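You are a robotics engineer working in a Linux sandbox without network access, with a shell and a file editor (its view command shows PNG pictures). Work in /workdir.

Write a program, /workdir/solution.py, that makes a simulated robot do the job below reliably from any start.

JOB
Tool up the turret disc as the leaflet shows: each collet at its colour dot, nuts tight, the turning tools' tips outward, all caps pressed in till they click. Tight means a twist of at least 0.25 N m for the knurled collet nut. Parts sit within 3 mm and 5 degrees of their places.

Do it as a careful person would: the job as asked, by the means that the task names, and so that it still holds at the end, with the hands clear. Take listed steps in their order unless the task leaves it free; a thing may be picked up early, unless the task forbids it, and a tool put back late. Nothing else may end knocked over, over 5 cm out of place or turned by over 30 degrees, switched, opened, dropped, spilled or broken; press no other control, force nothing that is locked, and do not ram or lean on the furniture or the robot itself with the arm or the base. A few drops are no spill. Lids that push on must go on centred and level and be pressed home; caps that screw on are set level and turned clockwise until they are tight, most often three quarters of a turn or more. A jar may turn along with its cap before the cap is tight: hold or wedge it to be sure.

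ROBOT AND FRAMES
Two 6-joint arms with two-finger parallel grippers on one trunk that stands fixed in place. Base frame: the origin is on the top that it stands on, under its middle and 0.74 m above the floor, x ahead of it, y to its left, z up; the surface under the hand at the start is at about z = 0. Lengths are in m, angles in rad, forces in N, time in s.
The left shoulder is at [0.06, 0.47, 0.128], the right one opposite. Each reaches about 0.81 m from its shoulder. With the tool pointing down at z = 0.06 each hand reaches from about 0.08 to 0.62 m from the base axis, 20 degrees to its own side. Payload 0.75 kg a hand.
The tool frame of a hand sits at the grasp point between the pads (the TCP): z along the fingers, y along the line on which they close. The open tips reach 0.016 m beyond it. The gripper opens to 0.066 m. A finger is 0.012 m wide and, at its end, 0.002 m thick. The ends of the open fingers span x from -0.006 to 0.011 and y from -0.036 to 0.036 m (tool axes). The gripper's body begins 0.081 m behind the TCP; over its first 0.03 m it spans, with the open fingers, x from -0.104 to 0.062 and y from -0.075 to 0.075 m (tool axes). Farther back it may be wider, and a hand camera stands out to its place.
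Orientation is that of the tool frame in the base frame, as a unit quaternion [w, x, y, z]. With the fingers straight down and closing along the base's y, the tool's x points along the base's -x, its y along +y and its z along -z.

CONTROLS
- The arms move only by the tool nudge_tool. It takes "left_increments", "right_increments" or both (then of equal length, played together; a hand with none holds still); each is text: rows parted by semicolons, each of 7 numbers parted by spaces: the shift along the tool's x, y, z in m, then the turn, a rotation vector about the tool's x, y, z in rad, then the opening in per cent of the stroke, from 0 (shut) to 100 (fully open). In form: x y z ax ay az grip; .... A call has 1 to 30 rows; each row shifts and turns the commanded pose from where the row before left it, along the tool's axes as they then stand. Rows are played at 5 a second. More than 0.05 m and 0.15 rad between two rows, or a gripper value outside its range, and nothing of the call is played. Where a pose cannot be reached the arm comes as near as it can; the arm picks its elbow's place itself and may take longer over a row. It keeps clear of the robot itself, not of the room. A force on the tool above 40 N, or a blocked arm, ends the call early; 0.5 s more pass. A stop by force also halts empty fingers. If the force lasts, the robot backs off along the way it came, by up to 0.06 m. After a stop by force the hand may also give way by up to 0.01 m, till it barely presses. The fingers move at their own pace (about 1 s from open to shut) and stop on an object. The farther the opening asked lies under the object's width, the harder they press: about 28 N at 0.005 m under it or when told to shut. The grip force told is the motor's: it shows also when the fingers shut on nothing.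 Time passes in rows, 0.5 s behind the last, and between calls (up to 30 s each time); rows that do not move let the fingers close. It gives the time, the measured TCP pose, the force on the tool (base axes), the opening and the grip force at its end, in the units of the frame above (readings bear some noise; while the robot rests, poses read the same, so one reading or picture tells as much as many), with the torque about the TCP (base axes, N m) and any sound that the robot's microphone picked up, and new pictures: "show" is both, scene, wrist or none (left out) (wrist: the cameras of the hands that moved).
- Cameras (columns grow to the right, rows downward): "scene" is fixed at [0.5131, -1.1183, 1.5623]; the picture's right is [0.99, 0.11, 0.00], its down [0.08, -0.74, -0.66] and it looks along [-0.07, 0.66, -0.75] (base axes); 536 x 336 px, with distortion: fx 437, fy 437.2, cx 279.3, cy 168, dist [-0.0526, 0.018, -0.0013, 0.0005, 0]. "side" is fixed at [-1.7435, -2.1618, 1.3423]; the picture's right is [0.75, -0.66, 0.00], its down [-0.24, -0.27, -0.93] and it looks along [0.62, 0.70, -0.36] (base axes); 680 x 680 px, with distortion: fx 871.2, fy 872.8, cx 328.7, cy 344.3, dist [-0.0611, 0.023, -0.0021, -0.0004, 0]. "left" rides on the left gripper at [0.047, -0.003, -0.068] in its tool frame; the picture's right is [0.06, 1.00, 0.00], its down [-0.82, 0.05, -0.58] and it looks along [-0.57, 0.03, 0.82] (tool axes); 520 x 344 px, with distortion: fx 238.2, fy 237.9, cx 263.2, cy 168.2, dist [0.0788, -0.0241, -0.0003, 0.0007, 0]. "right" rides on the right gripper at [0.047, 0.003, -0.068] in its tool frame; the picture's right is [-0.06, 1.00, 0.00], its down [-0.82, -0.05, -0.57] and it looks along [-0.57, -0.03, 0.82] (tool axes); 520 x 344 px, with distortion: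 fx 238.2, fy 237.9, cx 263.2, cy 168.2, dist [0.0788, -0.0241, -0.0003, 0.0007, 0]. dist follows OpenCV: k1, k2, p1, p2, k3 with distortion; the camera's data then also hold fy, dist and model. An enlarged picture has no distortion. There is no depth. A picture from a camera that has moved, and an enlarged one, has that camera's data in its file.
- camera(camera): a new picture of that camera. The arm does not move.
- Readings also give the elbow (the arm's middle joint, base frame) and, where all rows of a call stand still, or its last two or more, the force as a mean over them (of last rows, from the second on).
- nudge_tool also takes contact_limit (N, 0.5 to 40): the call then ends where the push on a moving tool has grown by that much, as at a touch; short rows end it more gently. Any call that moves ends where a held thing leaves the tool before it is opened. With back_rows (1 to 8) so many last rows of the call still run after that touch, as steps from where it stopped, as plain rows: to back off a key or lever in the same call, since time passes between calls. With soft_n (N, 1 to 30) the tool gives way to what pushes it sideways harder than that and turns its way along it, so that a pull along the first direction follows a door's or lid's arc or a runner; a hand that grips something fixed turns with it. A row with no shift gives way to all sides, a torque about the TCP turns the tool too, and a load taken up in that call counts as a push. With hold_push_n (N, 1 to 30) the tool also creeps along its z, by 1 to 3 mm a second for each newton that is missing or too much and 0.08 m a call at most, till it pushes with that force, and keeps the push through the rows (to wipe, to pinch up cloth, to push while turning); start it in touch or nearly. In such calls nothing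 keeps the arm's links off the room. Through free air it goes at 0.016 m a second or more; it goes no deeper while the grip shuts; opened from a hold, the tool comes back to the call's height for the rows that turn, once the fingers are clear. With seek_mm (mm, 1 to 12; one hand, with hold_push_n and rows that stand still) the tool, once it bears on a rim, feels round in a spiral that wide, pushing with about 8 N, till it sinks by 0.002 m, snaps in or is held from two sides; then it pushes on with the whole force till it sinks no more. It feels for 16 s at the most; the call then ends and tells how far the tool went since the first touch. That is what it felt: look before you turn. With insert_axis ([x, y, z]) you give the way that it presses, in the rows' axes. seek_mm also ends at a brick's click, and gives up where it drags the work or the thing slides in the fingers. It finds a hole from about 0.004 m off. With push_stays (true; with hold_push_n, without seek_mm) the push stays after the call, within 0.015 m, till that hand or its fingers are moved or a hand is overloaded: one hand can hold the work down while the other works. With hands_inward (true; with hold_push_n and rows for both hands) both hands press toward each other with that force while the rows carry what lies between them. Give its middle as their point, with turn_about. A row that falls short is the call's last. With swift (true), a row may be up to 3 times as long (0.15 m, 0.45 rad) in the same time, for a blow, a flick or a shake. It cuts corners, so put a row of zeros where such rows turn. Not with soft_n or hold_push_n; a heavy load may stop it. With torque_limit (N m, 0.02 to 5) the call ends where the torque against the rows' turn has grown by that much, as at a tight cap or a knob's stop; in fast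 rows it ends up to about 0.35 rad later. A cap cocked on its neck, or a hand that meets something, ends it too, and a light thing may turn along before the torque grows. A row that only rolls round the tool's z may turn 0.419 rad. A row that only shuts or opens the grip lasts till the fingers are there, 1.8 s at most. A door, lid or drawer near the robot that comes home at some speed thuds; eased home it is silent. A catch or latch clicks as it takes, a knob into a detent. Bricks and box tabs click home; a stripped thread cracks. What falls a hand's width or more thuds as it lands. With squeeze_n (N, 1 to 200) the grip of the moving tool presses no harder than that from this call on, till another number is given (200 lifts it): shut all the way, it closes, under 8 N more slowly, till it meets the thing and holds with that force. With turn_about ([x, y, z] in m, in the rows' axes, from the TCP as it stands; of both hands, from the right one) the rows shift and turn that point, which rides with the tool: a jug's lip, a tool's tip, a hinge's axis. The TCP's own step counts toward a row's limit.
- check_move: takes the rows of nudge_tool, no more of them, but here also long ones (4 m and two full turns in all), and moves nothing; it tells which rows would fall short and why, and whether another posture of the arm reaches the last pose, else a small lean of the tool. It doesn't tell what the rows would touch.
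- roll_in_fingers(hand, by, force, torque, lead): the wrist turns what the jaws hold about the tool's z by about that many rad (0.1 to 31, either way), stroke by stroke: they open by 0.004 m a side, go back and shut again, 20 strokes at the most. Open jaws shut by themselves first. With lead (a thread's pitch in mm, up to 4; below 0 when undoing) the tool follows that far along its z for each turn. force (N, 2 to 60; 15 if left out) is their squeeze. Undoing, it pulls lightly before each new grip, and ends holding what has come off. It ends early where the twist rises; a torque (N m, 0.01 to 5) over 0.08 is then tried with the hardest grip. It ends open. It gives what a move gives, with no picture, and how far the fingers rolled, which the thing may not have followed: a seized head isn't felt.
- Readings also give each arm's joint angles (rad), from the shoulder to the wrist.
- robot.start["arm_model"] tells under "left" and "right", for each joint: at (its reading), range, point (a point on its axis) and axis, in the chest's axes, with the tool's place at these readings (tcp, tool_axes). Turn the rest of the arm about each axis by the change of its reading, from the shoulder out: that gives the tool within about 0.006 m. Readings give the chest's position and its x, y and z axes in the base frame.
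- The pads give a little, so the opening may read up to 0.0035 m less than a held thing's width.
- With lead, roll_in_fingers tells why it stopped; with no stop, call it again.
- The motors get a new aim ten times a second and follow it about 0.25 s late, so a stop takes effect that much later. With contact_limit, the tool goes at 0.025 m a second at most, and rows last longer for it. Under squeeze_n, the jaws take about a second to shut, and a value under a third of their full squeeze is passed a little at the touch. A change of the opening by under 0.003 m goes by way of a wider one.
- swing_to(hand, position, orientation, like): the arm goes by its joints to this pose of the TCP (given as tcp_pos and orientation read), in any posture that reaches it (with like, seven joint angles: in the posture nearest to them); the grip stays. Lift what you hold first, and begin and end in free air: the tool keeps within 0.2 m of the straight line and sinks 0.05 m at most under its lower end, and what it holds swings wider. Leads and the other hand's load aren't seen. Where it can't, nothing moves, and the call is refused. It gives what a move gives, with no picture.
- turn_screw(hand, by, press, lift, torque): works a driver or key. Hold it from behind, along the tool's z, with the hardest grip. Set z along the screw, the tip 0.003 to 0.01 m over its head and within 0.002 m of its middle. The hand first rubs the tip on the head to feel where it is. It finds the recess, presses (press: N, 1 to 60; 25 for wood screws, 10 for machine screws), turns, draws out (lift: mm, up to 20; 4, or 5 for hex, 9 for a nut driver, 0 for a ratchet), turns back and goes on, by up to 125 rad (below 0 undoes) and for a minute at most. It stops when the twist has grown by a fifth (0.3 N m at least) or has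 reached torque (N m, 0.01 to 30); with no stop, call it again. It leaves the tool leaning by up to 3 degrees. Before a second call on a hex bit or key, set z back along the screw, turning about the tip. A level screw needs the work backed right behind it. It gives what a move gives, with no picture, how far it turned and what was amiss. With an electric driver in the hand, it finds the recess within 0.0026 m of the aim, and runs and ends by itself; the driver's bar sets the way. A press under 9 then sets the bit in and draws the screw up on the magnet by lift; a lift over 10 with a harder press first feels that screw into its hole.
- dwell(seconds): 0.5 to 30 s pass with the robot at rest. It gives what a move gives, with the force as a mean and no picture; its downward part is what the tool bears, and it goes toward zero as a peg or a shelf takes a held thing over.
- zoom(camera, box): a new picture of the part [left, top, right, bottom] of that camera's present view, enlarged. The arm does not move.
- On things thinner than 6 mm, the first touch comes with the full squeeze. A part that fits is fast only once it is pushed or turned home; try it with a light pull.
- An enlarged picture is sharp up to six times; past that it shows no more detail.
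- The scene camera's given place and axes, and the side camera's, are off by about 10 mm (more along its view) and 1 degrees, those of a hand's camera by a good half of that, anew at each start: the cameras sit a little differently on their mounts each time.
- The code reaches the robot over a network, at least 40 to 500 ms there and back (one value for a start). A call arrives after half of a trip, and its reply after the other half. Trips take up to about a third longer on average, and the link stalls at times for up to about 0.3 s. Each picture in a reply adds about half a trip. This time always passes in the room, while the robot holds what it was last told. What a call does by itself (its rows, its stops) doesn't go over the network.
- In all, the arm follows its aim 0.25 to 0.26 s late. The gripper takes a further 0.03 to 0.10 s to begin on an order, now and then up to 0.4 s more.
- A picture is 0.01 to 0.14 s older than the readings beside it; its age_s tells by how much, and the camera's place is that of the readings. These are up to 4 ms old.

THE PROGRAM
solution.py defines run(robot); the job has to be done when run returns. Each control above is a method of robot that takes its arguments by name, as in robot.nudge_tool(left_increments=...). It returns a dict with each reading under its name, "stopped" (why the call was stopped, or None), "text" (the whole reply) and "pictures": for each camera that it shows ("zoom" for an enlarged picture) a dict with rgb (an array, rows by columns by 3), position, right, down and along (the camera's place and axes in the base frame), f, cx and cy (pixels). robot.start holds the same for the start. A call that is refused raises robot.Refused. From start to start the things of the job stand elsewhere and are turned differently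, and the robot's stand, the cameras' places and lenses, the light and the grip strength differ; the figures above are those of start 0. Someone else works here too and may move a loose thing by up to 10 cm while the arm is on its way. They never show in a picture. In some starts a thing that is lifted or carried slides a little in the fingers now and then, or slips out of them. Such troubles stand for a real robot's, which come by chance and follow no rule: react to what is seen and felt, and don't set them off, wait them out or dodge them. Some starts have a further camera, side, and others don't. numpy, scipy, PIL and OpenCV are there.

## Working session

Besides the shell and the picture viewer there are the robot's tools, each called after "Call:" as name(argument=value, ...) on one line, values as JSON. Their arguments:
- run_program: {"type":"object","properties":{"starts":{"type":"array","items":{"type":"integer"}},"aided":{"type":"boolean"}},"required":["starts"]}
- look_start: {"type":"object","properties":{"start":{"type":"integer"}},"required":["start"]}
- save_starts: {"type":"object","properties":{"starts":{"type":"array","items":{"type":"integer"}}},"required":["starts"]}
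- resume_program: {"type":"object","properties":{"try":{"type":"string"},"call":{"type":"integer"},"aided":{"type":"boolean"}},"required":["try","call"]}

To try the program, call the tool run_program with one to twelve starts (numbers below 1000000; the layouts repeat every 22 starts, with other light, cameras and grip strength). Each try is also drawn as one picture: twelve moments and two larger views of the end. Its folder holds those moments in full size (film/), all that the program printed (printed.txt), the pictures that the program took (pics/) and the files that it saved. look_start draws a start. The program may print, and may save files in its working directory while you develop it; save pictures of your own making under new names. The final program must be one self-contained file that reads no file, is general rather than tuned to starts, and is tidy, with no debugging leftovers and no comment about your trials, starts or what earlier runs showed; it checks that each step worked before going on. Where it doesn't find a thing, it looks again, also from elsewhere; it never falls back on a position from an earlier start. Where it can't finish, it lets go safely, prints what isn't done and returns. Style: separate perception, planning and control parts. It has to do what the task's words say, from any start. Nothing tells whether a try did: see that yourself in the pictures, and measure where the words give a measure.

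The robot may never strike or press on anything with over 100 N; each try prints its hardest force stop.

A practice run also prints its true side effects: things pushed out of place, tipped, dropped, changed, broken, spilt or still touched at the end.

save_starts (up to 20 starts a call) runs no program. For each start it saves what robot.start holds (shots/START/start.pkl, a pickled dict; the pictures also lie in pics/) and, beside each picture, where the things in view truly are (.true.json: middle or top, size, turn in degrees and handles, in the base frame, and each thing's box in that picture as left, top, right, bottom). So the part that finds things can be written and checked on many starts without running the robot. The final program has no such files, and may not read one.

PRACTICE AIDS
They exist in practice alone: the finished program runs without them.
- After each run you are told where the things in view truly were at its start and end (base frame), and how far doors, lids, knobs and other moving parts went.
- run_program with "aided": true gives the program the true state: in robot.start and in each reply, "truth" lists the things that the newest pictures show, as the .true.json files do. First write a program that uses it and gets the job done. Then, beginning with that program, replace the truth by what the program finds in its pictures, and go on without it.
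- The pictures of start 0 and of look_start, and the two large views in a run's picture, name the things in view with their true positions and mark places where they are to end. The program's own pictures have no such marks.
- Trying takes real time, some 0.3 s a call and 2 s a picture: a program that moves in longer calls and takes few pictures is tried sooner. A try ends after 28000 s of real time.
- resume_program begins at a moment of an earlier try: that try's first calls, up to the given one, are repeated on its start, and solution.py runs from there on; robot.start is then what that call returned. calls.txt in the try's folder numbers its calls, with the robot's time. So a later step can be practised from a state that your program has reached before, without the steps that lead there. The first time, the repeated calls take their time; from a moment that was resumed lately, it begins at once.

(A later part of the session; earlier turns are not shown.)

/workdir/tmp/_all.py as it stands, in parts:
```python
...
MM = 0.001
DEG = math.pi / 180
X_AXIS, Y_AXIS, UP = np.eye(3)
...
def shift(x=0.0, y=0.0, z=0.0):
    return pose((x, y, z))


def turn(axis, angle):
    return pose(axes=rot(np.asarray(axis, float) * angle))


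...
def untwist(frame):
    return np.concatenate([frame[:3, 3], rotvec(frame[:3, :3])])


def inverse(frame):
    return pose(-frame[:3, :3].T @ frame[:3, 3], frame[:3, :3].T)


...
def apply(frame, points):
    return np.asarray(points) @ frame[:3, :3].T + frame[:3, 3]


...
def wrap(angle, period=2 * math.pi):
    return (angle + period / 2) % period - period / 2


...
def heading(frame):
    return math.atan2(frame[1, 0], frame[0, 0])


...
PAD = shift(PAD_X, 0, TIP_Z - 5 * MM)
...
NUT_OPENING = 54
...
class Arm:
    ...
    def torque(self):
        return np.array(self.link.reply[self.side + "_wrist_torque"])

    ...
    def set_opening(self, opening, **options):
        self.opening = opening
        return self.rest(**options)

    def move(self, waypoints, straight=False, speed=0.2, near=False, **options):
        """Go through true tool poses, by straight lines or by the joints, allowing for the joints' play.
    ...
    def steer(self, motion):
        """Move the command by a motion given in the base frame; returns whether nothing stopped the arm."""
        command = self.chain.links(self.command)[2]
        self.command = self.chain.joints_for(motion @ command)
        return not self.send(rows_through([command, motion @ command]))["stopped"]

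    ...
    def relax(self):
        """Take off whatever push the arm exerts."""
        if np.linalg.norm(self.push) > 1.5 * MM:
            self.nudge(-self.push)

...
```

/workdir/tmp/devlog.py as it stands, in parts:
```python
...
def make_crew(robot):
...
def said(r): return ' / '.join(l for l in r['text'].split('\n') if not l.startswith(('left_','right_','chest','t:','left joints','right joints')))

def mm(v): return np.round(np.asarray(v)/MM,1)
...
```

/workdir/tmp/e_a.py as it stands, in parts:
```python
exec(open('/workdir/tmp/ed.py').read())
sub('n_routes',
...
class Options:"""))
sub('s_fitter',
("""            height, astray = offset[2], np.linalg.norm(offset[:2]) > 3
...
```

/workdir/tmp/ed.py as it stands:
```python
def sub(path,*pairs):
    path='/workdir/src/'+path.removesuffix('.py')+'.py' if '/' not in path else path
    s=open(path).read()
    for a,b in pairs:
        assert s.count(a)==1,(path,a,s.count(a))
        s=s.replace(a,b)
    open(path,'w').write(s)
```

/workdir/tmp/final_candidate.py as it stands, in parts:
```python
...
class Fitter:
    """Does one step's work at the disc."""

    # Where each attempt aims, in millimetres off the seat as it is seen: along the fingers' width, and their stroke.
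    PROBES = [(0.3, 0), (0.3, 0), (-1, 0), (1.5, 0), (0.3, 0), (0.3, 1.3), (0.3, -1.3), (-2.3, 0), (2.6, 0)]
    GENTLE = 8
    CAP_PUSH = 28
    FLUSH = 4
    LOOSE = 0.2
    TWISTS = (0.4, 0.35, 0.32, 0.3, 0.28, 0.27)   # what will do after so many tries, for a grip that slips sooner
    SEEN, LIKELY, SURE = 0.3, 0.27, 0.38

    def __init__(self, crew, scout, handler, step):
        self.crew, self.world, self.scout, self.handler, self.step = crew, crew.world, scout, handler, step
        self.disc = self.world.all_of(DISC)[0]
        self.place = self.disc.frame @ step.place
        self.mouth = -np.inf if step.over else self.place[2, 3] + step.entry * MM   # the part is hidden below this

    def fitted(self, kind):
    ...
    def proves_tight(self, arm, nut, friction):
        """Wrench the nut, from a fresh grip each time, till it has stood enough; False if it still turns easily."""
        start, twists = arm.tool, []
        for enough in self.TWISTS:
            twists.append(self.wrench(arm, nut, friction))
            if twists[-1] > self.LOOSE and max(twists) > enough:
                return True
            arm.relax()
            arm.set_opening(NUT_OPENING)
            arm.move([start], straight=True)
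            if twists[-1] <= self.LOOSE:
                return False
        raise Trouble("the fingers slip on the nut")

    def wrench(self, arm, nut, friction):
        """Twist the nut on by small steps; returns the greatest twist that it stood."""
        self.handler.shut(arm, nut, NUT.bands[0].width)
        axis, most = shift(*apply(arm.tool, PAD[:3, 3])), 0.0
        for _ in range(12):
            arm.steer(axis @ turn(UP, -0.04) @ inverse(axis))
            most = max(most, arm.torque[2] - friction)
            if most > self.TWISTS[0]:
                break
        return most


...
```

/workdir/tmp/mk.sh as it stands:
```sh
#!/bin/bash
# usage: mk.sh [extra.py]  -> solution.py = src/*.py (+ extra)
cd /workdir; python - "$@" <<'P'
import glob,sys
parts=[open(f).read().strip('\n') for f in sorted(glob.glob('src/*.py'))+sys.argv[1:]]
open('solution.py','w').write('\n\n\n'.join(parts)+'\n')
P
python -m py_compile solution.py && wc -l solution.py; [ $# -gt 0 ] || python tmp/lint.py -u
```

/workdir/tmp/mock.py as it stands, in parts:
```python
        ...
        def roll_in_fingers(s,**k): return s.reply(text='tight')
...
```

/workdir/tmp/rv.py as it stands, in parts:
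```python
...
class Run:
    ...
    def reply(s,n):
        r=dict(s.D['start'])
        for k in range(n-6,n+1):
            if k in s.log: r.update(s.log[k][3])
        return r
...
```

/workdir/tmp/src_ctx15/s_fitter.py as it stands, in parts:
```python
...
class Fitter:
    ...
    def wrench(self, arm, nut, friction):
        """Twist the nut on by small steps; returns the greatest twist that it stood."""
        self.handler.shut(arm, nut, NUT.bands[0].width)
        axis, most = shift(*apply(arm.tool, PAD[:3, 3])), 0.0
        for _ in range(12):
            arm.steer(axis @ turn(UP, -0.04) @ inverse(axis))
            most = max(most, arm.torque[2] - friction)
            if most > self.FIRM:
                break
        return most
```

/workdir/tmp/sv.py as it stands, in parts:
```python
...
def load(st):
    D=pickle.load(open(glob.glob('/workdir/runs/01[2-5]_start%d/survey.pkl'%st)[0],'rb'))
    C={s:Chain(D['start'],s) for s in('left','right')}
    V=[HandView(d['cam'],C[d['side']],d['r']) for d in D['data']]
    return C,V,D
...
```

```bash
cd /workdir && sed -n 1,40p tmp/devlog.py | cut -c1-260; cat tmp/e15.py | cut -c1-240; ls tmp/*.sh; grep -l "RESUME=" tmp/*.py tmp/*.sh 2>/dev/null | head -5
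```

```text
import pickle, time, traceback, base64, zlib, os
np.set_printoptions(precision=1, suppress=True, linewidth=200)
LOG=[]; CALLS=[0]; STATES={}; START={}
KINDS={k.name:k for k in [DISC,PLATE,RACK,LEAFLET,MAST,ARM_BASE,*PARTS]}
_call=Link.call
def _logged(self, control, **a):
    r=_call(self, control, **a); CALLS[0]+=1
    LOG.append((CALLS[0],control,a,{k:v for k,v in r.items() if k!='pictures'},{k:{n:x for n,x in p.items() if n!='rgb'} for k,p in r.get('pictures',{}).items()}))
    return r
Link.call=_logged
FITS=[]
def checkpoint(crew,tag=''):
    th=crew.world.things
    STATES[CALLS[0]]=dict(tag=tag,things=[(t.kind.name,{k:(th.index(v) if isinstance(v,Thing) else v) for k,v in vars(t).items() if k not in('kind','shape')}) for t in th],on_table=crew.world.on_table.copy(),
       arms=[dict(errors=a.chain.errors.copy(),gains=a.chain.camera_gains,lead=a.command.copy(),opening=a.opening,held=th.index(a.held) if a.held else None,grip=a.grip,grasp=a.grasp and tuple(a.grasp._replace(family=()))) for a in crew.arms],reply={k:v for k,v
def savelog(name='log.pkl'): open('dev.txt','w').write('\n'.join(DEV)+'\n'); pickle.dump(dict(start=START,log=LOG,states=STATES,fits=FITS),open(name,'wb'))
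class _Start:
    def __init__(s,start): s.start=start
def make_crew(robot):
    if 'RESUME' not in globals():
        START.update(robot.start); START['pictures']={k:dict(p,rgb=np.zeros_like(p['rgb'])) for k,p in robot.start['pictures'].items() if k in('left','right')}
        return Crew(robot),False
    start,n,S=pickle.loads(zlib.decompress(base64.b64decode(RESUME))); START.update(start); CALLS[0]=n
    crew=Crew(_Start(start)); crew.link.robot=robot; crew.link.reply={**start,**S['reply'],**robot.start}; crew.lowest=TRAVEL_HEIGHT
    crew.world.things=th=[Thing(KINDS[n],d['frame']) for n,d in S['things']]; crew.world.on_table=S['on_table']
    for t,(n,d) in zip(th,S['things']):
        vars(t).update(d)
    for a,d in zip(crew.arms,S['arms']):
        a.chain.errors=d['errors']; a.chain.camera_gains=d['gains']; a.chain.calibrated=True; a.lens.relocate(); a.command=d['lead']; a.opening=d['opening']; a.grip=d['grip']; a.grasp=d.get('grasp') and Grasp(*d['grasp']); a.held=None if d['held'] is None else
    return crew,True
def note(view,things,tag):
    im=view.rgb[:,:,::-1].copy()
    for k,(shape,F) in enumerate(things):
        _,px,_,_=outline_in(view,shape,inverse(view.frame)@F)
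        for u,v in px: cv2.circle(im,(int(round(u)),int(round(v))),0,[(0,0,255),(0,255,255),(255,0,255)][k%3],-1)
    cv2.imwrite('n%04d_%s.png'%(CALLS[0],tag),im)
def said(r): return ' / '.join(l for l in r['text'].split('\n') if not l.startswith(('left_','right_','chest','t:','left joints','right joints')))

def mm(v): return np.round(np.asarray(v)/MM,1)
def tw(T): v=untwist(T); return np.r_[v[:3]/MM,v[3:]/DEG].round(1)
@hook(Arm,'move')
def _(old,s,*a,**k):
    h=heading(s.tool); r=old(s,*a,**k)
    if 'torque_limit' in k: say('  stroke %.0f tz %.2f'%(wrap(heading(s.tool)-h)/DEG,s.torque[2]),s.force,'gap %.1f'%s.gap,mm(s.tool[:3,3]))
    return r
@hook(Fitter,'wrench')
def _(old,s,arm,nut,friction):
    n=len(LOG); ok=old(s,arm,nut,friction); say('  wrench %.2f'%ok,'friction %.2f'%friction,' '.join('%.2f'%c[3][arm.side+'_wrist_torque'][2] for c in LOG[n:])); return ok
_run=run
def run(robot):
    START.update(robot.start); START['pictures']={k:dict(p,rgb=np.zeros_like(p['rgb'])) for k,p in robot.start['pictures'].items() if k in('left','right')}
    try: _run(robot)
    except (Exception,Abort): traceback.print_exc(limit=-2)
    signal.alarm(0); savelog(); print('calls',CALLS[0],'troubles',len(TROUBLES),'MB',__import__('resource').getrusage(0).ru_maxrss//1024,'real %.0f'%(time.time()-BEGUN))
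tmp/mk.sh
tmp/pr.sh
tmp/res.py
tmp/resume.py
```

```bash
cd /workdir && cp -r src tmp/src_ctx16b && python3 - <<'E'
import pickle,zlib,base64
D=pickle.load(open('runs/044_start170/log.pkl','rb'))
n=max(k for k in D['states'] if k<=1196); S=D['states'][n]
S['reply']={**S['reply'],**{k:v for c in D['log'] if 1190<=c[0]<=1196 for k,v in c[3].items()}}
open('tmp/x1.py','w').write('RESUME=%r\n'%base64.b64encode(zlib.compress(pickle.dumps((D['start'],1196,S)))).decode()+'''
def run(robot):
    crew,_=make_crew(robot); arm=crew.arms[1]; arm.held=None; arm.command=arm.joints; arm.opening=NUT_OPENING
    start=arm.tool; print(mm(start[:3,3]),start[:3,2],mm(apply(start,PAD[:3,3])))
    def trial(dx,dz,step=0.04,count=12):
        arm.move([start@shift(dx*MM,0,(dz-12)*MM)],straight=True); arm.move([start@shift(dx*MM,0,dz*MM)],straight=True,speed=0.07)
        arm.set_opening(0); at=mm(untwist(inverse(start)@arm.tool)[:3]); axis=shift(*apply(arm.tool,PAD[:3,3])); T=[]; h=heading(arm.tool)
        for _ in range(count): arm.steer(axis@turn(UP,-step)@inverse(axis)); T.append(arm.torque[2])
        print(dx,dz,step,at,'gap %.1f'%arm.gap,'F %.0f'%crew.link.reply['right_finger_force'],' '.join('%.2f'%t for t in T),'turned %.0f'%(wrap(heading(arm.tool)-h)/DEG),mm(untwist(inverse(start)@arm.tool)[:3]))
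        arm.relax(); arm.set_opening(NUT_OPENING)
    for dx,dz in ((0,0),(2,0),(-2,0),(4,0),(-4,0),(0,4),(0,8),(2,8),(-2,8),(0,-4)): trial(dx,dz)
    arm.move([start@shift(0,0,-12*MM)],straight=True); h=[]
    arm.move([start@shift(0,0,-25*MM)],straight=True); axis=shift(*apply(arm.tool,PAD[:3,3]))
    for _ in range(12): arm.steer(axis@turn(UP,-0.04)@inverse(axis)); h.append(arm.torque[2])
    print('free',' '.join('%.2f'%t for t in h))
    arm.move([start@shift(0,0,-25*MM)],straight=True); arm.move([start],straight=True,speed=0.07)
    r=robot.roll_in_fingers(hand='right',by=1.0,force=60,torque=0.35); print(said(r)[:500])
''')
E
tmp/mk.sh tmp/devlog.py tmp/x1.py
```

```text
3220 solution.py
```

Call:
resume_program(try="044_start170", call=1196)

```text
start 170: the program crashed; ended at 2354 s after 0 calls; force stops 0; side effects: none; picture: runs/045_start170/film.png
truly, at the start (base frame, m): collet holder middle [0.234, 0.432, 0.037], turned 41.0 degrees; red collet middle [0.482, -0.174, 0.038], turned -98.0 degrees; gold spot drill middle [0.55, -0.162, 0.037], turned -98.0 degrees; collet holder middle [0.192, 0.138, 0.037], turned -60.0 degrees; yellow collet middle [0.472, -0.249, 0.038], turned -98.0 degrees; black twist drill middle [0.543, -0.21, 0.042], turned -98.0 degrees; collet holder middle [0.271, 0.139, 0.037], turned 93.0 degrees; green collet middle [0.462, -0.323, 0.038], turned -98.0 degrees; silver reamer middle [0.537, -0.258, 0.041], turned -98.0 degrees; turning holder middle [0.211, 0.338, 0.037], turned 80.0 degrees; black facing tool middle [0.522, -0.304, 0.039], turned -98.0 degrees; turning holder middle [0.553, 0.357, 0.037], turned -35.0 degrees; silver threading tool middle [0.516, -0.352, 0.039], turned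 -98.0 degrees; knurled collet nut middle [0.316, -0.216, 0.013], turned 96.0 degrees; knurled collet nut middle [0.341, -0.302, 0.013], turned -116.0 degrees; knurled collet nut middle [0.241, -0.272, 0.013], turned -137.0 degrees
truly, at the end (base frame, m): collet holder middle [0.364, 0.243, 0.075], turned 13.0 degrees; red collet middle [0.298, -0.072, 0.096], turned -57.0 degrees; gold spot drill middle [0.298, -0.072, 0.111], turned -90.0 degrees; collet holder middle [0.442, -0.072, 0.065], turned -138.0 degrees; yellow collet middle [0.443, -0.072, 0.096], turned -47.0 degrees; black twist drill middle [0.443, -0.072, 0.116], turned -107.0 degrees; collet holder middle [0.298, -0.072, 0.065], turned 134.0 degrees; green collet middle [0.461, -0.324, 0.038], turned -97.0 degrees; silver reamer middle [0.536, -0.258, 0.041], turned -97.0 degrees; turning holder middle [0.472, 0.0, 0.065], turned -89.0 degrees; black facing tool middle [0.522, -0.304, 0.039], turned -97.0 degrees; turning holder middle [0.268, 0.0, 0.065], turned -89.0 degrees; silver threading tool middle [0.516, -0.352, 0.039], turned -97.0 degrees; knurled collet nut middle [0.442, -0.072, 0.104], turned 24.0 degrees; knurled collet nut middle [0.341, -0.302, 0.013], turned -116.0 degrees; knurled collet nut middle [0.298, -0.072, 0.104], turned -133.0 degrees
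Traceback (most recent call last):
  File "solution.py", line 3170, in _alarm
    def _alarm(*a): raise Abort('no call for long')
                    ^^^^^^^^^^^^^^^^^^^^^^^^^^^^^^^
<run_path>.Abort: no call for long
```

```bash
cd /workdir && sed -i 's/^def run(robot):/signal.alarm(0); signal.alarm=lambda *a: 0\ndef run(robot):/' tmp/x1.py && tmp/mk.sh tmp/devlog.py tmp/x1.py && grep -n "alarm" solution.py | cut -c1-140
```

```text
3221 solution.py
3170:def _alarm(*a): raise Abort('no call for long')
3171:signal.signal(signal.SIGALRM,_alarm); signal.alarm(400)
3180:    signal.alarm(400)
3205:signal.alarm(0); signal.alarm=lambda *a: 0
```

Call:
resume_program(try="044_start170", call=1196)

```text
start 170: the program ran to its end; ended at 2587 s after 187 calls; force stops 0; side effects: none; picture: runs/046_start170/film.png
truly, at the start (base frame, m): collet holder middle [0.234, 0.432, 0.037], turned 41.0 degrees; red collet middle [0.482, -0.174, 0.038], turned -98.0 degrees; gold spot drill middle [0.55, -0.162, 0.037], turned -98.0 degrees; collet holder middle [0.192, 0.138, 0.037], turned -60.0 degrees; yellow collet middle [0.472, -0.249, 0.038], turned -98.0 degrees; black twist drill middle [0.543, -0.21, 0.042], turned -98.0 degrees; collet holder middle [0.271, 0.139, 0.037], turned 93.0 degrees; green collet middle [0.462, -0.323, 0.038], turned -98.0 degrees; silver reamer middle [0.537, -0.258, 0.041], turned -98.0 degrees; turning holder middle [0.211, 0.338, 0.037], turned 80.0 degrees; black facing tool middle [0.522, -0.304, 0.039], turned -98.0 degrees; turning holder middle [0.553, 0.357, 0.037], turned -35.0 degrees; silver threading tool middle [0.516, -0.352, 0.039], turned -98.0 degrees; knurled collet nut middle [0.316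, -0.216, 0.013], turned 96.0 degrees; knurled collet nut middle [0.341, -0.302, 0.013], turned -116.0 degrees; knurled collet nut middle [0.241, -0.272, 0.013], turned -137.0 degrees
truly, at the end (base frame, m): collet holder middle [0.364, 0.243, 0.075], turned 13.0 degrees; red collet middle [0.298, -0.072, 0.096], turned -59.0 degrees; gold spot drill middle [0.298, -0.072, 0.111], turned -91.0 degrees; collet holder middle [0.442, -0.072, 0.065], turned -138.0 degrees; black twist drill middle [0.443, -0.072, 0.116], turned -107.0 degrees; collet holder middle [0.298, -0.072, 0.065], turned 133.0 degrees; green collet middle [0.461, -0.324, 0.038], turned -97.0 degrees; silver reamer middle [0.536, -0.258, 0.041], turned -97.0 degrees; turning holder middle [0.472, 0.0, 0.065], turned -89.0 degrees; black facing tool middle [0.522, -0.304, 0.039], turned -97.0 degrees; turning holder middle [0.268, 0.0, 0.065], turned -89.0 degrees; silver threading tool middle [0.516, -0.352, 0.039], turned -97.0 degrees; knurled collet nut middle [0.442, -0.072, 0.104], turned 24.0 degrees; knurled collet nut middle [0.341, -0.302, 0.013], turned -116.0 degrees; knurled collet nut middle [0.298, -0.072, 0.104], turned -140.0 degrees; blue blanking cap middle [0.37, -0.102, 0.06], turned 159.0 degrees
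[298.6 -77.3 115. ] [-0.  0. -1.] [301.5 -78.1 104. ]
0 0 0.04 [-1.4  1.3 -0.3] gap 40.5 F 20 0.21 0.31 0.24 0.19 0.07 0.14 0.28 0.31 0.37 0.38 0.36 0.31 turned -25 [ 4.7  2.7 -0.8]
2 0 0.04 [1.3 1.4 2.3] gap 39.2 F 21 0.34 0.28 0.27 0.08 0.08 0.14 0.24 0.24 0.28 0.27 0.13 0.26 turned -26 [8.2 3.9 4.8]
-2 0 0.04 [-2.9  0.9 -0.2] gap 40.8 F 21 0.18 0.31 0.34 0.20 0.16 0.05 0.06 0.27 0.37 0.43 0.44 0.43 turned -25 [1.2 1.3 2. ]
4 0 0.04 [4.  1.1 1.5] gap 35.9 F 21 0.32 0.06 0.22 0.18 0.21 0.17 0.28 0.31 0.61 0.11 0.16 0.19 turned -27 [13.   6.2  0.6]
-4 0 0.04 [-4.4  1.   1.3] gap 40.8 F 21 0.16 0.27 0.27 0.21 0.19 0.16 0.06 0.11 0.31 0.45 0.40 0.50 turned -24 [-1.3  0.5  3.5]
0 4 0.04 [-1.   1.2  7.5] gap 40.5 F 20 0.32 0.34 0.30 0.26 0.25 0.10 0.07 0.12 0.28 0.29 0.31 0.37 turned -25 [4.5 2.5 9.9]
0 8 0.04 [-1.2  1.4 10.3] gap 40.5 F 20 0.32 0.38 0.34 0.25 0.24 0.14 0.04 0.08 0.24 0.28 0.40 0.42 turned -25 [ 2.3  1.5 12.9]
2 8 0.04 [2.2 1.  9.1] gap 37.0 F 18 0.33 0.36 0.32 0.12 0.13 0.23 0.28 0.29 0.31 0.55 0.19 0.14 turned -27 [12.   6.1 10. ]
-2 8 0.04 [-2.5  1.1  9.5] gap 40.5 F 21 0.13 0.32 0.24 0.24 0.19 0.19 0.06 0.06 0.25 0.35 0.41 0.39 turned -25 [ 1.4  1.  12.7]
0 -4 0.04 [-1.1  1.6 -3.4] gap 40.2 F 20 0.27 0.38 0.37 0.28 0.22 0.10 0.09 0.13 0.28 0.28 0.30 0.36 turned -25 [ 4.7  2.9 -3.7]
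free 0.05 0.02 0.00 0.08 0.01 0.01 -0.02 0.00 0.01 -0.01 -0.02 -0.01
fingers rolled: 0.384 / strokes: 2 / stopped: the twist at the wrist rose to the torque asked for
```

```bash
cd /workdir && python3 - <<'E'
exec(open('tmp/ed.py').read())
sub('s_fitter',
("""    LOOSE = 0.2
    TWISTS = (0.4, 0.35, 0.32, 0.3, 0.28, 0.27)   # what will do after so many tries, for a grip that slips sooner
""","""    LOOSE, FIRM = 0.17, 0.4
    # Where each wrench takes a nut, in millimetres along the fingers' width, and the twist that will do by then.
    WRENCHES = [(0, FIRM), (-2.5, 0.35), (-4, 0.32), (1.5, 0.3), (-2.5, 0.28), (0, 0.26)]
"""),
("""        for enough in self.TWISTS:
            twists.append(self.wrench(arm, nut, friction))
            if twists[-1] > self.LOOSE and max(twists) > enough:
                return True
            arm.relax()
            arm.set_opening(NUT_OPENING)
            arm.move([start], straight=True)
            if twists[-1] <= self.LOOSE:
                return False
""","""        for offset, enough in self.WRENCHES:
            if twists:
                arm.move([start @ shift(offset * MM)], straight=True)
            twists.append(self.wrench(arm, nut, friction))
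            if twists[-1] > self.LOOSE and max(twists) > enough:
                return True
            arm.relax()
            arm.set_opening(NUT_OPENING)
            if twists[-1] <= self.LOOSE:
                arm.move([start], straight=True)
                return False
"""),
("if most > self.TWISTS[0]:","if most > self.FIRM:"))
E
tmp/mk.sh | grep -v "unused local\|neighbors\|__str__"; cp solution.py tmp/final_candidate.py; rm -rf tmp/src_ctx16c; cp -r src tmp/src_ctx16c; awk 'length>125' solution.py | wc -l; grep -c "hook\|DROP\|RESUME" solution.py
```

```text
3084 solution.py
7
0
```

Call:
run_program(starts=[186,187,188,189,190,191,192,193])

```text
start 186: the program ran to its end; ended at 2268 s after 1591 calls; force stops 0; side effects: none; picture: runs/047_start186/film.png
truly, at the start (base frame, m): collet holder middle [0.326, 0.603, 0.023], turned 55.0 degrees; red collet middle [0.475, -0.008, 0.038], turned -123.0 degrees; gold spot drill middle [0.542, -0.027, 0.037], turned -123.0 degrees; collet holder middle [0.211, 0.246, 0.037], turned 30.0 degrees; yellow collet middle [0.434, -0.071, 0.038], turned -123.0 degrees; black twist drill middle [0.516, -0.067, 0.042], turned -123.0 degrees; collet holder middle [0.581, 0.567, 0.037], turned 45.0 degrees; green collet middle [0.393, -0.134, 0.038], turned -123.0 degrees; silver reamer middle [0.489, -0.107, 0.041], turned -123.0 degrees; turning holder middle [0.603, 0.476, 0.037], turned -179.0 degrees; black facing tool middle [0.456, -0.142, 0.039], turned -123.0 degrees; turning holder middle [0.485, 0.259, 0.037], turned 139.0 degrees; silver threading tool middle [0.43, -0.183, 0.039], turned -123.0 degrees; knurled collet nut middle [0.247, -0.034, 0.013], turned -61.0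 degrees; knurled collet nut middle [0.277, -0.207, 0.013], turned 152.0 degrees; knurled collet nut middle [0.309, -0.138, 0.013], turned 92.0 degrees
truly, at the end (base frame, m): collet holder middle [0.37, 0.252, 0.065], turned 88.0 degrees; red collet middle [0.298, 0.078, 0.096], turned -107.0 degrees; gold spot drill middle [0.298, 0.078, 0.111], turned -110.0 degrees; collet holder middle [0.442, 0.078, 0.065], turned 42.0 degrees; yellow collet middle [0.443, 0.078, 0.096], turned 129.0 degrees; black twist drill middle [0.443, 0.078, 0.116], turned -48.0 degrees; collet holder middle [0.298, 0.078, 0.065], turned -47.0 degrees; green collet middle [0.37, 0.252, 0.096], turned 115.0 degrees; silver reamer middle [0.37, 0.252, 0.115], turned 103.0 degrees; turning holder middle [0.472, 0.15, 0.065], turned 179.0 degrees; black facing tool middle [0.26, 0.15, 0.113], turned -90.0 degrees; turning holder middle [0.268, 0.15, 0.065], turned 0.0 degrees; silver threading tool middle [0.48, 0.15, 0.113], turned 90.0 degrees; knurled collet nut middle [0.37, 0.252, 0.104], turned 6.0 degrees; knurled collet nut middle [0.298, 0.078, 0.104], turned 13.0 degrees; knurled collet nut middle [0.442, 0.078, 0.104], turned 0.0 degrees
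the threading tool at station 5: the threading tool does not go in
The disc is tooled up.

start 187: the program ran to its end; ended at 1990 s after 1272 calls; force stops 0; side effects: none; picture: runs/047_start187/film.png
truly, at the start (base frame, m): collet holder middle [0.486, 0.233, 0.037], turned 15.0 degrees; red collet middle [0.414, -0.142, 0.038], turned -105.0 degrees; gold spot drill middle [0.483, -0.139, 0.037], turned -105.0 degrees; collet holder middle [0.478, 0.343, 0.037], turned 108.0 degrees; yellow collet middle [0.394, -0.215, 0.038], turned -105.0 degrees; black twist drill middle [0.47, -0.186, 0.042], turned -105.0 degrees; collet holder middle [0.211, 0.26, 0.037], turned 86.0 degrees; green collet middle [0.375, -0.287, 0.038], turned -105.0 degrees; silver reamer middle [0.458, -0.232, 0.041], turned -105.0 degrees; turning holder middle [0.38, 0.541, 0.037], turned 12.0 degrees; black facing tool middle [0.437, -0.276, 0.039], turned -105.0 degrees; turning holder middle [0.576, 0.483, 0.037], turned -117.0 degrees; silver threading tool middle [0.425, -0.323, 0.039], turned -105.0 degrees; knurled collet nut middle [0.24, -0.077, 0.013], turned -79.0 degrees; knurled collet nut middle [0.185, -0.185, 0.013], turned 95.0 degrees; knurled collet nut middle [0.141, -0.274, 0.013], turned 176.0 degrees
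truly, at the end (base frame, m): collet holder middle [0.32, 0.202, 0.065], turned -93.0 degrees; red collet middle [0.248, 0.027, 0.096], turned -59.0 degrees; collet holder middle [0.392, 0.028, 0.065], turned 42.0 degrees; yellow collet middle [0.392, 0.027, 0.096], turned -71.0 degrees; black twist drill middle [0.392, 0.027, 0.116], turned -123.0 degrees; collet holder middle [0.248, 0.028, 0.065], turned 42.0 degrees; green collet middle [0.32, 0.203, 0.096], turned -72.0 degrees; silver reamer middle [0.32, 0.203, 0.115], turned 29.0 degrees; turning holder middle [0.218, 0.1, 0.065], turned -89.0 degrees; black facing tool middle [0.209, 0.1, 0.113], turned -89.0 degrees; turning holder middle [0.422, 0.1, 0.065], turned -179.0 degrees; silver threading tool middle [0.43, 0.1, 0.113], turned 91.0 degrees; knurled collet nut middle [0.32, 0.202, 0.104], turned 48.0 degrees; knurled collet nut middle [0.392, 0.028, 0.104], turned -83.0 degrees; blue blanking cap middle [0.248, 0.172, 0.06], turned -10.0 degrees; blue blanking cap middle [0.32, -0.002, 0.06], turned -66.0 degrees
The disc is tooled up.

start 188: the program ran to its end; ended at 2078 s after 1328 calls; force stops 0; side effects: none; picture: runs/047_start188/film.png
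truly, at the start (base frame, m): collet holder middle [0.533, 0.184, 0.037], turned -21.0 degrees; red collet middle [0.414, -0.086, 0.038], turned -84.0 degrees; gold spot drill middle [0.477, -0.058, 0.037], turned -84.0 degrees; collet holder middle [0.217, 0.438, 0.037], turned -108.0 degrees; yellow collet middle [0.422, -0.161, 0.038], turned -84.0 degrees; black twist drill middle [0.483, -0.106, 0.042], turned -84.0 degrees; collet holder middle [0.588, 0.488, 0.037], turned 126.0 degrees; green collet middle [0.43, -0.236, 0.038], turned -84.0 degrees; silver reamer middle [0.488, -0.154, 0.041], turned -84.0 degrees; turning holder middle [0.421, 0.629, 0.037], turned 133.0 degrees; black facing tool middle [0.485, -0.202, 0.039], turned -84.0 degrees; turning holder middle [0.551, 0.381, 0.037], turned -43.0 degrees; silver threading tool middle [0.49, -0.25, 0.039], turned -84.0 degrees; knurled collet nut middle [0.206, 0.077, 0.013], turned -117.0 degrees; knurled collet nut middle [0.234, -0.1, 0.013], turned 132.0 degrees; knurled collet nut middle [0.28, -0.224, 0.013], turned -103.0 degrees
truly, at the end (base frame, m): collet holder middle [0.37, 0.252, 0.065], turned -92.0 degrees; red collet middle [0.298, 0.078, 0.096], turned -95.0 degrees; gold spot drill middle [0.298, 0.078, 0.111], turned -94.0 degrees; collet holder middle [0.298, 0.078, 0.065], turned 132.0 degrees; yellow collet middle [0.442, 0.078, 0.096], turned -17.0 degrees; black twist drill middle [0.443, 0.078, 0.116], turned 14.0 degrees; collet holder middle [0.442, 0.078, 0.065], turned 42.0 degrees; green collet middle [0.371, 0.252, 0.096], turned 28.0 degrees; silver reamer middle [0.371, 0.252, 0.115], turned -103.0 degrees; turning holder middle [0.472, 0.15, 0.065],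 turned 90.0 degrees; black facing tool middle [0.26, 0.149, 0.113], turned -90.0 degrees; turning holder middle [0.268, 0.15, 0.065], turned -90.0 degrees; silver threading tool middle [0.481, 0.15, 0.113], turned 90.0 degrees; knurled collet nut middle [0.37, 0.252, 0.104], turned -55.0 degrees; knurled collet nut middle [0.442, 0.078, 0.104], turned 148.0 degrees; knurled collet nut middle [0.298, 0.078, 0.104], turned 4.0 degrees
The disc is tooled up.

start 189: the program ran to its end; ended at 2688 s after 1341 calls; force stops 2, the hardest at 40 N; side effects: none; picture: runs/047_start189/film.png
truly, at the start (base frame, m): collet holder middle [0.195, 0.409, 0.037], turned -82.0 degrees; red collet middle [0.39, -0.13, 0.038], turned -81.0 degrees; gold spot drill middle [0.452, -0.098, 0.037], turned -81.0 degrees; collet holder middle [0.29, 0.207, 0.041], turned 90.0 degrees; yellow collet middle [0.402, -0.204, 0.038], turned -81.0 degrees; black twist drill middle [0.46, -0.146, 0.042], turned -81.0 degrees; collet holder middle [0.497, 0.037, 0.037], turned -161.0 degrees; green collet middle [0.414, -0.278, 0.038], turned -81.0 degrees; silver reamer middle [0.467, -0.193, 0.041], turned -81.0 degrees; turning holder middle [0.449, 0.177, 0.037], turned 75.0 degrees; black facing tool middle [0.466, -0.242, 0.039], turned -81.0 degrees; turning holder middle [0.349, 0.51, 0.037], turned -55.0 degrees; silver threading tool middle [0.475, -0.289, 0.039], turned -81.0 degrees; knurled collet nut middle [0.207, -0.094, 0.013], turned -47.0 degrees; knurled collet nut middle [0.175, -0.232, 0.013], turned -6.0 degrees; knurled collet nut middle [0.039, -0.302, 0.013], turned 81.0 degrees
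truly, at the end (base frame, m): collet holder middle [0.248, -0.022, 0.065], turned -47.0 degrees; collet holder middle [0.392, -0.022, 0.065], turned 133.0 degrees; yellow collet middle [0.393, -0.022, 0.096], turned -41.0 degrees; black twist drill middle [0.393, -0.022, 0.116], turned -76.0 degrees; collet holder middle [0.32, 0.152, 0.065], turned -3.0 degrees; green collet middle [0.32, 0.152, 0.096], turned 58.0 degrees; silver reamer middle [0.32, 0.152, 0.115], turned 28.0 degrees; turning holder middle [0.422, 0.05, 0.065], turned -179.0 degrees; black facing tool middle [0.21, 0.05, 0.113], turned -90.0 degrees; turning holder middle [0.218, 0.05, 0.065], turned 0.0 degrees; silver threading tool middle [0.43, 0.05, 0.113], turned 91.0 degrees; knurled collet nut middle [0.32, 0.152, 0.104], turned 33.0 degrees; knurled collet nut middle [0.392, -0.022, 0.104], turned -128.0 degrees; knurled collet nut middle [0.248, -0.022, 0.104], turned 37.0 degrees; blue blanking cap middle [0.32, -0.052, 0.06], turned 58.0 degrees; blue blanking cap middle [0.248, 0.122, 0.06], turned 30.0 degrees
the collet holder at station 7: the left arm was stopped on its way: stopped in row 5 (left hand): the force on the tool passed its limit at 40 N (the readings are from after the stop); the commanded pose is now the measured one
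the collet holder at station 7: the left arm was stopped on its way: stopped in row 7 (left hand): the force on the tool passed its limit at 40 N (the readings are from after the stop); the commanded pose is now the measured one
the turning holder at station 5: the turning holder is not where it was seen
The disc is tooled up.

start 190: the program ran to its end; ended at 2346 s after 1632 calls; force stops 0; side effects: none; picture: runs/047_start190/film.png
truly, at the start (base frame, m): collet holder middle [0.331, 0.584, 0.037], turned 66.0 degrees; red collet middle [0.395, -0.163, 0.038], turned -77.0 degrees; gold spot drill middle [0.455, -0.128, 0.037], turned -77.0 degrees; collet holder middle [0.29, 0.288, 0.023], turned -162.0 degrees; yellow collet middle [0.411, -0.236, 0.038], turned -77.0 degrees; black twist drill middle [0.465, -0.175, 0.042], turned -77.0 degrees; collet holder middle [0.301, 0.457, 0.037], turned -53.0 degrees; green collet middle [0.428, -0.309, 0.038], turned -77.0 degrees; silver reamer middle [0.476, -0.221, 0.041], turned -77.0 degrees; turning holder middle [0.553, 0.3, 0.037], turned 28.0 degrees; black facing tool middle [0.478, -0.27, 0.039], turned -77.0 degrees; turning holder middle [0.566, 0.564, 0.037], turned 9.0 degrees; silver threading tool middle [0.489, -0.317, 0.039], turned -77.0 degrees; knurled collet nut middle [0.255, -0.087, 0.013], turned 120.0 degrees; knurled collet nut middle [0.159, -0.052, 0.013], turned -126.0 degrees; knurled collet nut middle [0.313, -0.226, 0.013], turned -148.0 degrees
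truly, at the end (base frame, m): collet holder middle [0.442, 0.028, 0.065], turned -48.0 degrees; red collet middle [0.297, 0.028, 0.096], turned -77.0 degrees; gold spot drill middle [0.297, 0.028, 0.111], turned -75.0 degrees; collet holder middle [0.37, 0.202, 0.065], turned 177.0 degrees; yellow collet middle [0.442, 0.028, 0.096], turned -169.0 degrees; black twist drill middle [0.442, 0.028, 0.116], turned 47.0 degrees; collet holder middle [0.298, 0.028, 0.065], turned 133.0 degrees; green collet middle [0.37, 0.203, 0.096], turned 57.0 degrees; silver reamer middle [0.37, 0.203, 0.115], turned 12.0 degrees; turning holder middle [0.268, 0.1, 0.065], turned 0.0 degrees; black facing tool middle [0.259, 0.1, 0.113], turned -90.0 degrees; turning holder middle [0.472, 0.1, 0.065], turned 0.0 degrees; silver threading tool middle [0.48, 0.1, 0.113], turned 90.0 degrees; knurled collet nut middle [0.442, 0.028, 0.104], turned 81.0 degrees; knurled collet nut middle [0.37, 0.202, 0.104], turned -163.0 degrees; knurled collet nut middle [0.298, 0.028, 0.104], turned -63.0 degrees
the yellow collet at station 4: the yellow collet slipped from the right hand
the threading tool at station 5: the threading tool is not where it was seen
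The disc is tooled up.

start 191: the program ran to its end; ended at 1946 s after 1266 calls; force stops 0; side effects: none; picture: runs/047_start191/film.png
truly, at the start (base frame, m): collet holder middle [0.192, 0.118, 0.037], turned -125.0 degrees; red collet middle [0.422, -0.201, 0.038], turned -102.0 degrees; gold spot drill middle [0.491, -0.194, 0.037], turned -102.0 degrees; collet holder middle [0.27, 0.207, 0.037], turned -106.0 degrees; yellow collet middle [0.407, -0.274, 0.038], turned -102.0 degrees; black twist drill middle [0.481, -0.241, 0.042], turned -102.0 degrees; collet holder middle [0.615, 0.359, 0.037], turned -103.0 degrees; green collet middle [0.391, -0.348, 0.038], turned -102.0 degrees; silver reamer middle [0.471, -0.288, 0.041], turned -102.0 degrees; turning holder middle [0.147, 0.293, 0.023], turned -103.0 degrees; black facing tool middle [0.453, -0.333, 0.039], turned -102.0 degrees; turning holder middle [0.265, 0.441, 0.037], turned -11.0 degrees; silver threading tool middle [0.443, -0.38, 0.039], turned -102.0 degrees; knurled collet nut middle [0.167, -0.006, 0.013], turned 158.0 degrees; knurled collet nut middle [0.148, -0.164, 0.013], turned 32.0 degrees; knurled collet nut middle [0.22, -0.235, 0.013], turned 168.0 degrees
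truly, at the end (base frame, m): collet holder middle [0.298, -0.022, 0.065], turned -137.0 degrees; red collet middle [0.298, -0.022, 0.096], turned -121.0 degrees; collet holder middle [0.442, -0.022, 0.065], turned -47.0 degrees; yellow collet middle [0.442, -0.022, 0.096], turned -34.0 degrees; black twist drill middle [0.442, -0.022, 0.116], turned -1.0 degrees; collet holder middle [0.37, 0.152, 0.065], turned 177.0 degrees; green collet middle [0.37, 0.152, 0.096], turned 57.0 degrees; silver reamer middle [0.37, 0.152, 0.115], turned 13.0 degrees; turning holder middle [0.268, 0.05, 0.065], turned -91.0 degrees; black facing tool middle [0.259, 0.05, 0.113], turned -90.0 degrees; turning holder middle [0.472, 0.05, 0.065], turned -180.0 degrees; silver threading tool middle [0.48, 0.05, 0.113], turned 90.0 degrees; knurled collet nut middle [0.37, 0.152, 0.104], turned 149.0 degrees; knurled collet nut middle [0.442, -0.022, 0.104], turned -164.0 degrees; knurled collet nut middle [0.298, -0.022, 0.104], turned 105.0 degrees; blue blanking cap middle [0.37, -0.052, 0.06], turned 74.0 degrees
The disc is tooled up.

start 192: the program ran to its end; ended at 2680 s after 1532 calls; force stops 0; side effects: none; picture: runs/047_start192/film.png
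truly, at the start (base frame, m): collet holder middle [0.234, 0.432, 0.037], turned 41.0 degrees; red collet middle [0.482, -0.174, 0.038], turned -98.0 degrees; gold spot drill middle [0.55, -0.162, 0.037], turned -98.0 degrees; collet holder middle [0.192, 0.138, 0.037], turned -60.0 degrees; yellow collet middle [0.472, -0.249, 0.038], turned -98.0 degrees; black twist drill middle [0.543, -0.21, 0.042], turned -98.0 degrees; collet holder middle [0.271, 0.139, 0.037], turned 93.0 degrees; green collet middle [0.462, -0.323, 0.038], turned -98.0 degrees; silver reamer middle [0.537, -0.258, 0.041], turned -98.0 degrees; turning holder middle [0.211, 0.338, 0.037], turned 80.0 degrees; black facing tool middle [0.522, -0.304, 0.039], turned -98.0 degrees; turning holder middle [0.553, 0.357, 0.037], turned -35.0 degrees; silver threading tool middle [0.516, -0.352, 0.039], turned -98.0 degrees; knurled collet nut middle [0.316, -0.216, 0.013], turned 96.0 degrees; knurled collet nut middle [0.341, -0.302, 0.013], turned -116.0 degrees; knurled collet nut middle [0.241, -0.272, 0.013], turned -137.0 degrees
truly, at the end (base frame, m): collet holder middle [0.37, 0.102, 0.065], turned -2.0 degrees; red collet middle [0.298, -0.072, 0.096], turned -124.0 degrees; gold spot drill middle [0.298, -0.072, 0.111], turned -77.0 degrees; collet holder middle [0.442, -0.072, 0.065], turned -47.0 degrees; yellow collet middle [0.442, -0.072, 0.096], turned -70.0 degrees; black twist drill middle [0.442, -0.072, 0.116], turned -62.0 degrees; collet holder middle [0.298, -0.072, 0.065], turned 133.0 degrees; green collet middle [0.37, 0.102, 0.096], turned -92.0 degrees; silver reamer middle [0.37, 0.102, 0.115], turned 13.0 degrees; turning holder middle [0.268, 0.0, 0.065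], turned -180.0 degrees; black facing tool middle [0.26, 0.0, 0.113], turned -90.0 degrees; turning holder middle [0.472, 0.0, 0.065], turned -179.0 degrees; silver threading tool middle [0.48, 0.0, 0.113], turned 91.0 degrees; knurled collet nut middle [0.442, -0.072, 0.104], turned 29.0 degrees; knurled collet nut middle [0.298, -0.072, 0.104], turned -91.0 degrees; knurled collet nut middle [0.37, 0.102, 0.104], turned -5.0 degrees
the collet holder at station 4: the collet holder has not gone all the way in
the turning holder at station 5: the turning holder slipped from the left hand
The disc is tooled up.

start 193: the program ran to its end; ended at 2469 s after 1573 calls; force stops 0; side effects: none; picture: runs/047_start193/film.png
truly, at the start (base frame, m): collet holder middle [0.336, 0.626, 0.037], turned -87.0 degrees; red collet middle [0.417, -0.074, 0.038], turned -66.0 degrees; gold spot drill middle [0.469, -0.028, 0.037], turned -66.0 degrees; collet holder middle [0.576, 0.428, 0.037], turned 129.0 degrees; yellow collet middle [0.448, -0.143, 0.038], turned -66.0 degrees; black twist drill middle [0.488, -0.072, 0.042], turned -66.0 degrees; collet holder middle [0.563, 0.514, 0.023], turned 174.0 degrees; green collet middle [0.479, -0.211, 0.038], turned -66.0 degrees; silver reamer middle [0.508, -0.115, 0.041], turned -66.0 degrees; turning holder middle [0.538, 0.256, 0.037], turned -73.0 degrees; black facing tool middle [0.52, -0.163, 0.039], turned -66.0 degrees; turning holder middle [0.142, 0.503, 0.045], turned 180.0 degrees; silver threading tool middle [0.54, -0.206, 0.039], turned -66.0 degrees; knurled collet nut middle [0.158, -0.059, 0.013], turned 68.0 degrees; knurled collet nut middle [0.26, -0.091, 0.013],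 turned -179.0 degrees; knurled collet nut middle [0.216, -0.286, 0.013], turned 2.0 degrees
truly, at the end (base frame, m): collet holder middle [0.298, 0.078, 0.065], turned -137.0 degrees; red collet middle [0.298, 0.078, 0.096], turned -64.0 degrees; collet holder middle [0.442, 0.078, 0.065], turned 42.0 degrees; yellow collet middle [0.442, 0.078, 0.096], turned 10.0 degrees; black twist drill middle [0.442, 0.078, 0.116], turned 16.0 degrees; collet holder middle [0.37, 0.252, 0.065], turned 177.0 degrees; green collet middle [0.37, 0.252, 0.096], turned -33.0 degrees; silver reamer middle [0.371, 0.252, 0.115], turned -15.0 degrees; turning holder middle [0.472, 0.15, 0.065], turned -90.0 degrees; black facing tool middle [0.26, 0.15, 0.113], turned -90.0 degrees; turning holder middle [0.268, 0.15, 0.065], turned 0.0 degrees; silver threading tool middle [0.48, 0.15, 0.113], turned 91.0 degrees; knurled collet nut middle [0.37, 0.252, 0.104], turned 71.0 degrees; knurled collet nut middle [0.442, 0.078, 0.104], turned -165.0 degrees; knurled collet nut middle [0.298, 0.078, 0.104], turned -173.0 degrees; blue blanking cap middle [0.298, 0.222, 0.06], turned 126.0 degrees
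the orange cap in the middle: the orange cap slipped from the left hand
The disc is tooled up.
```

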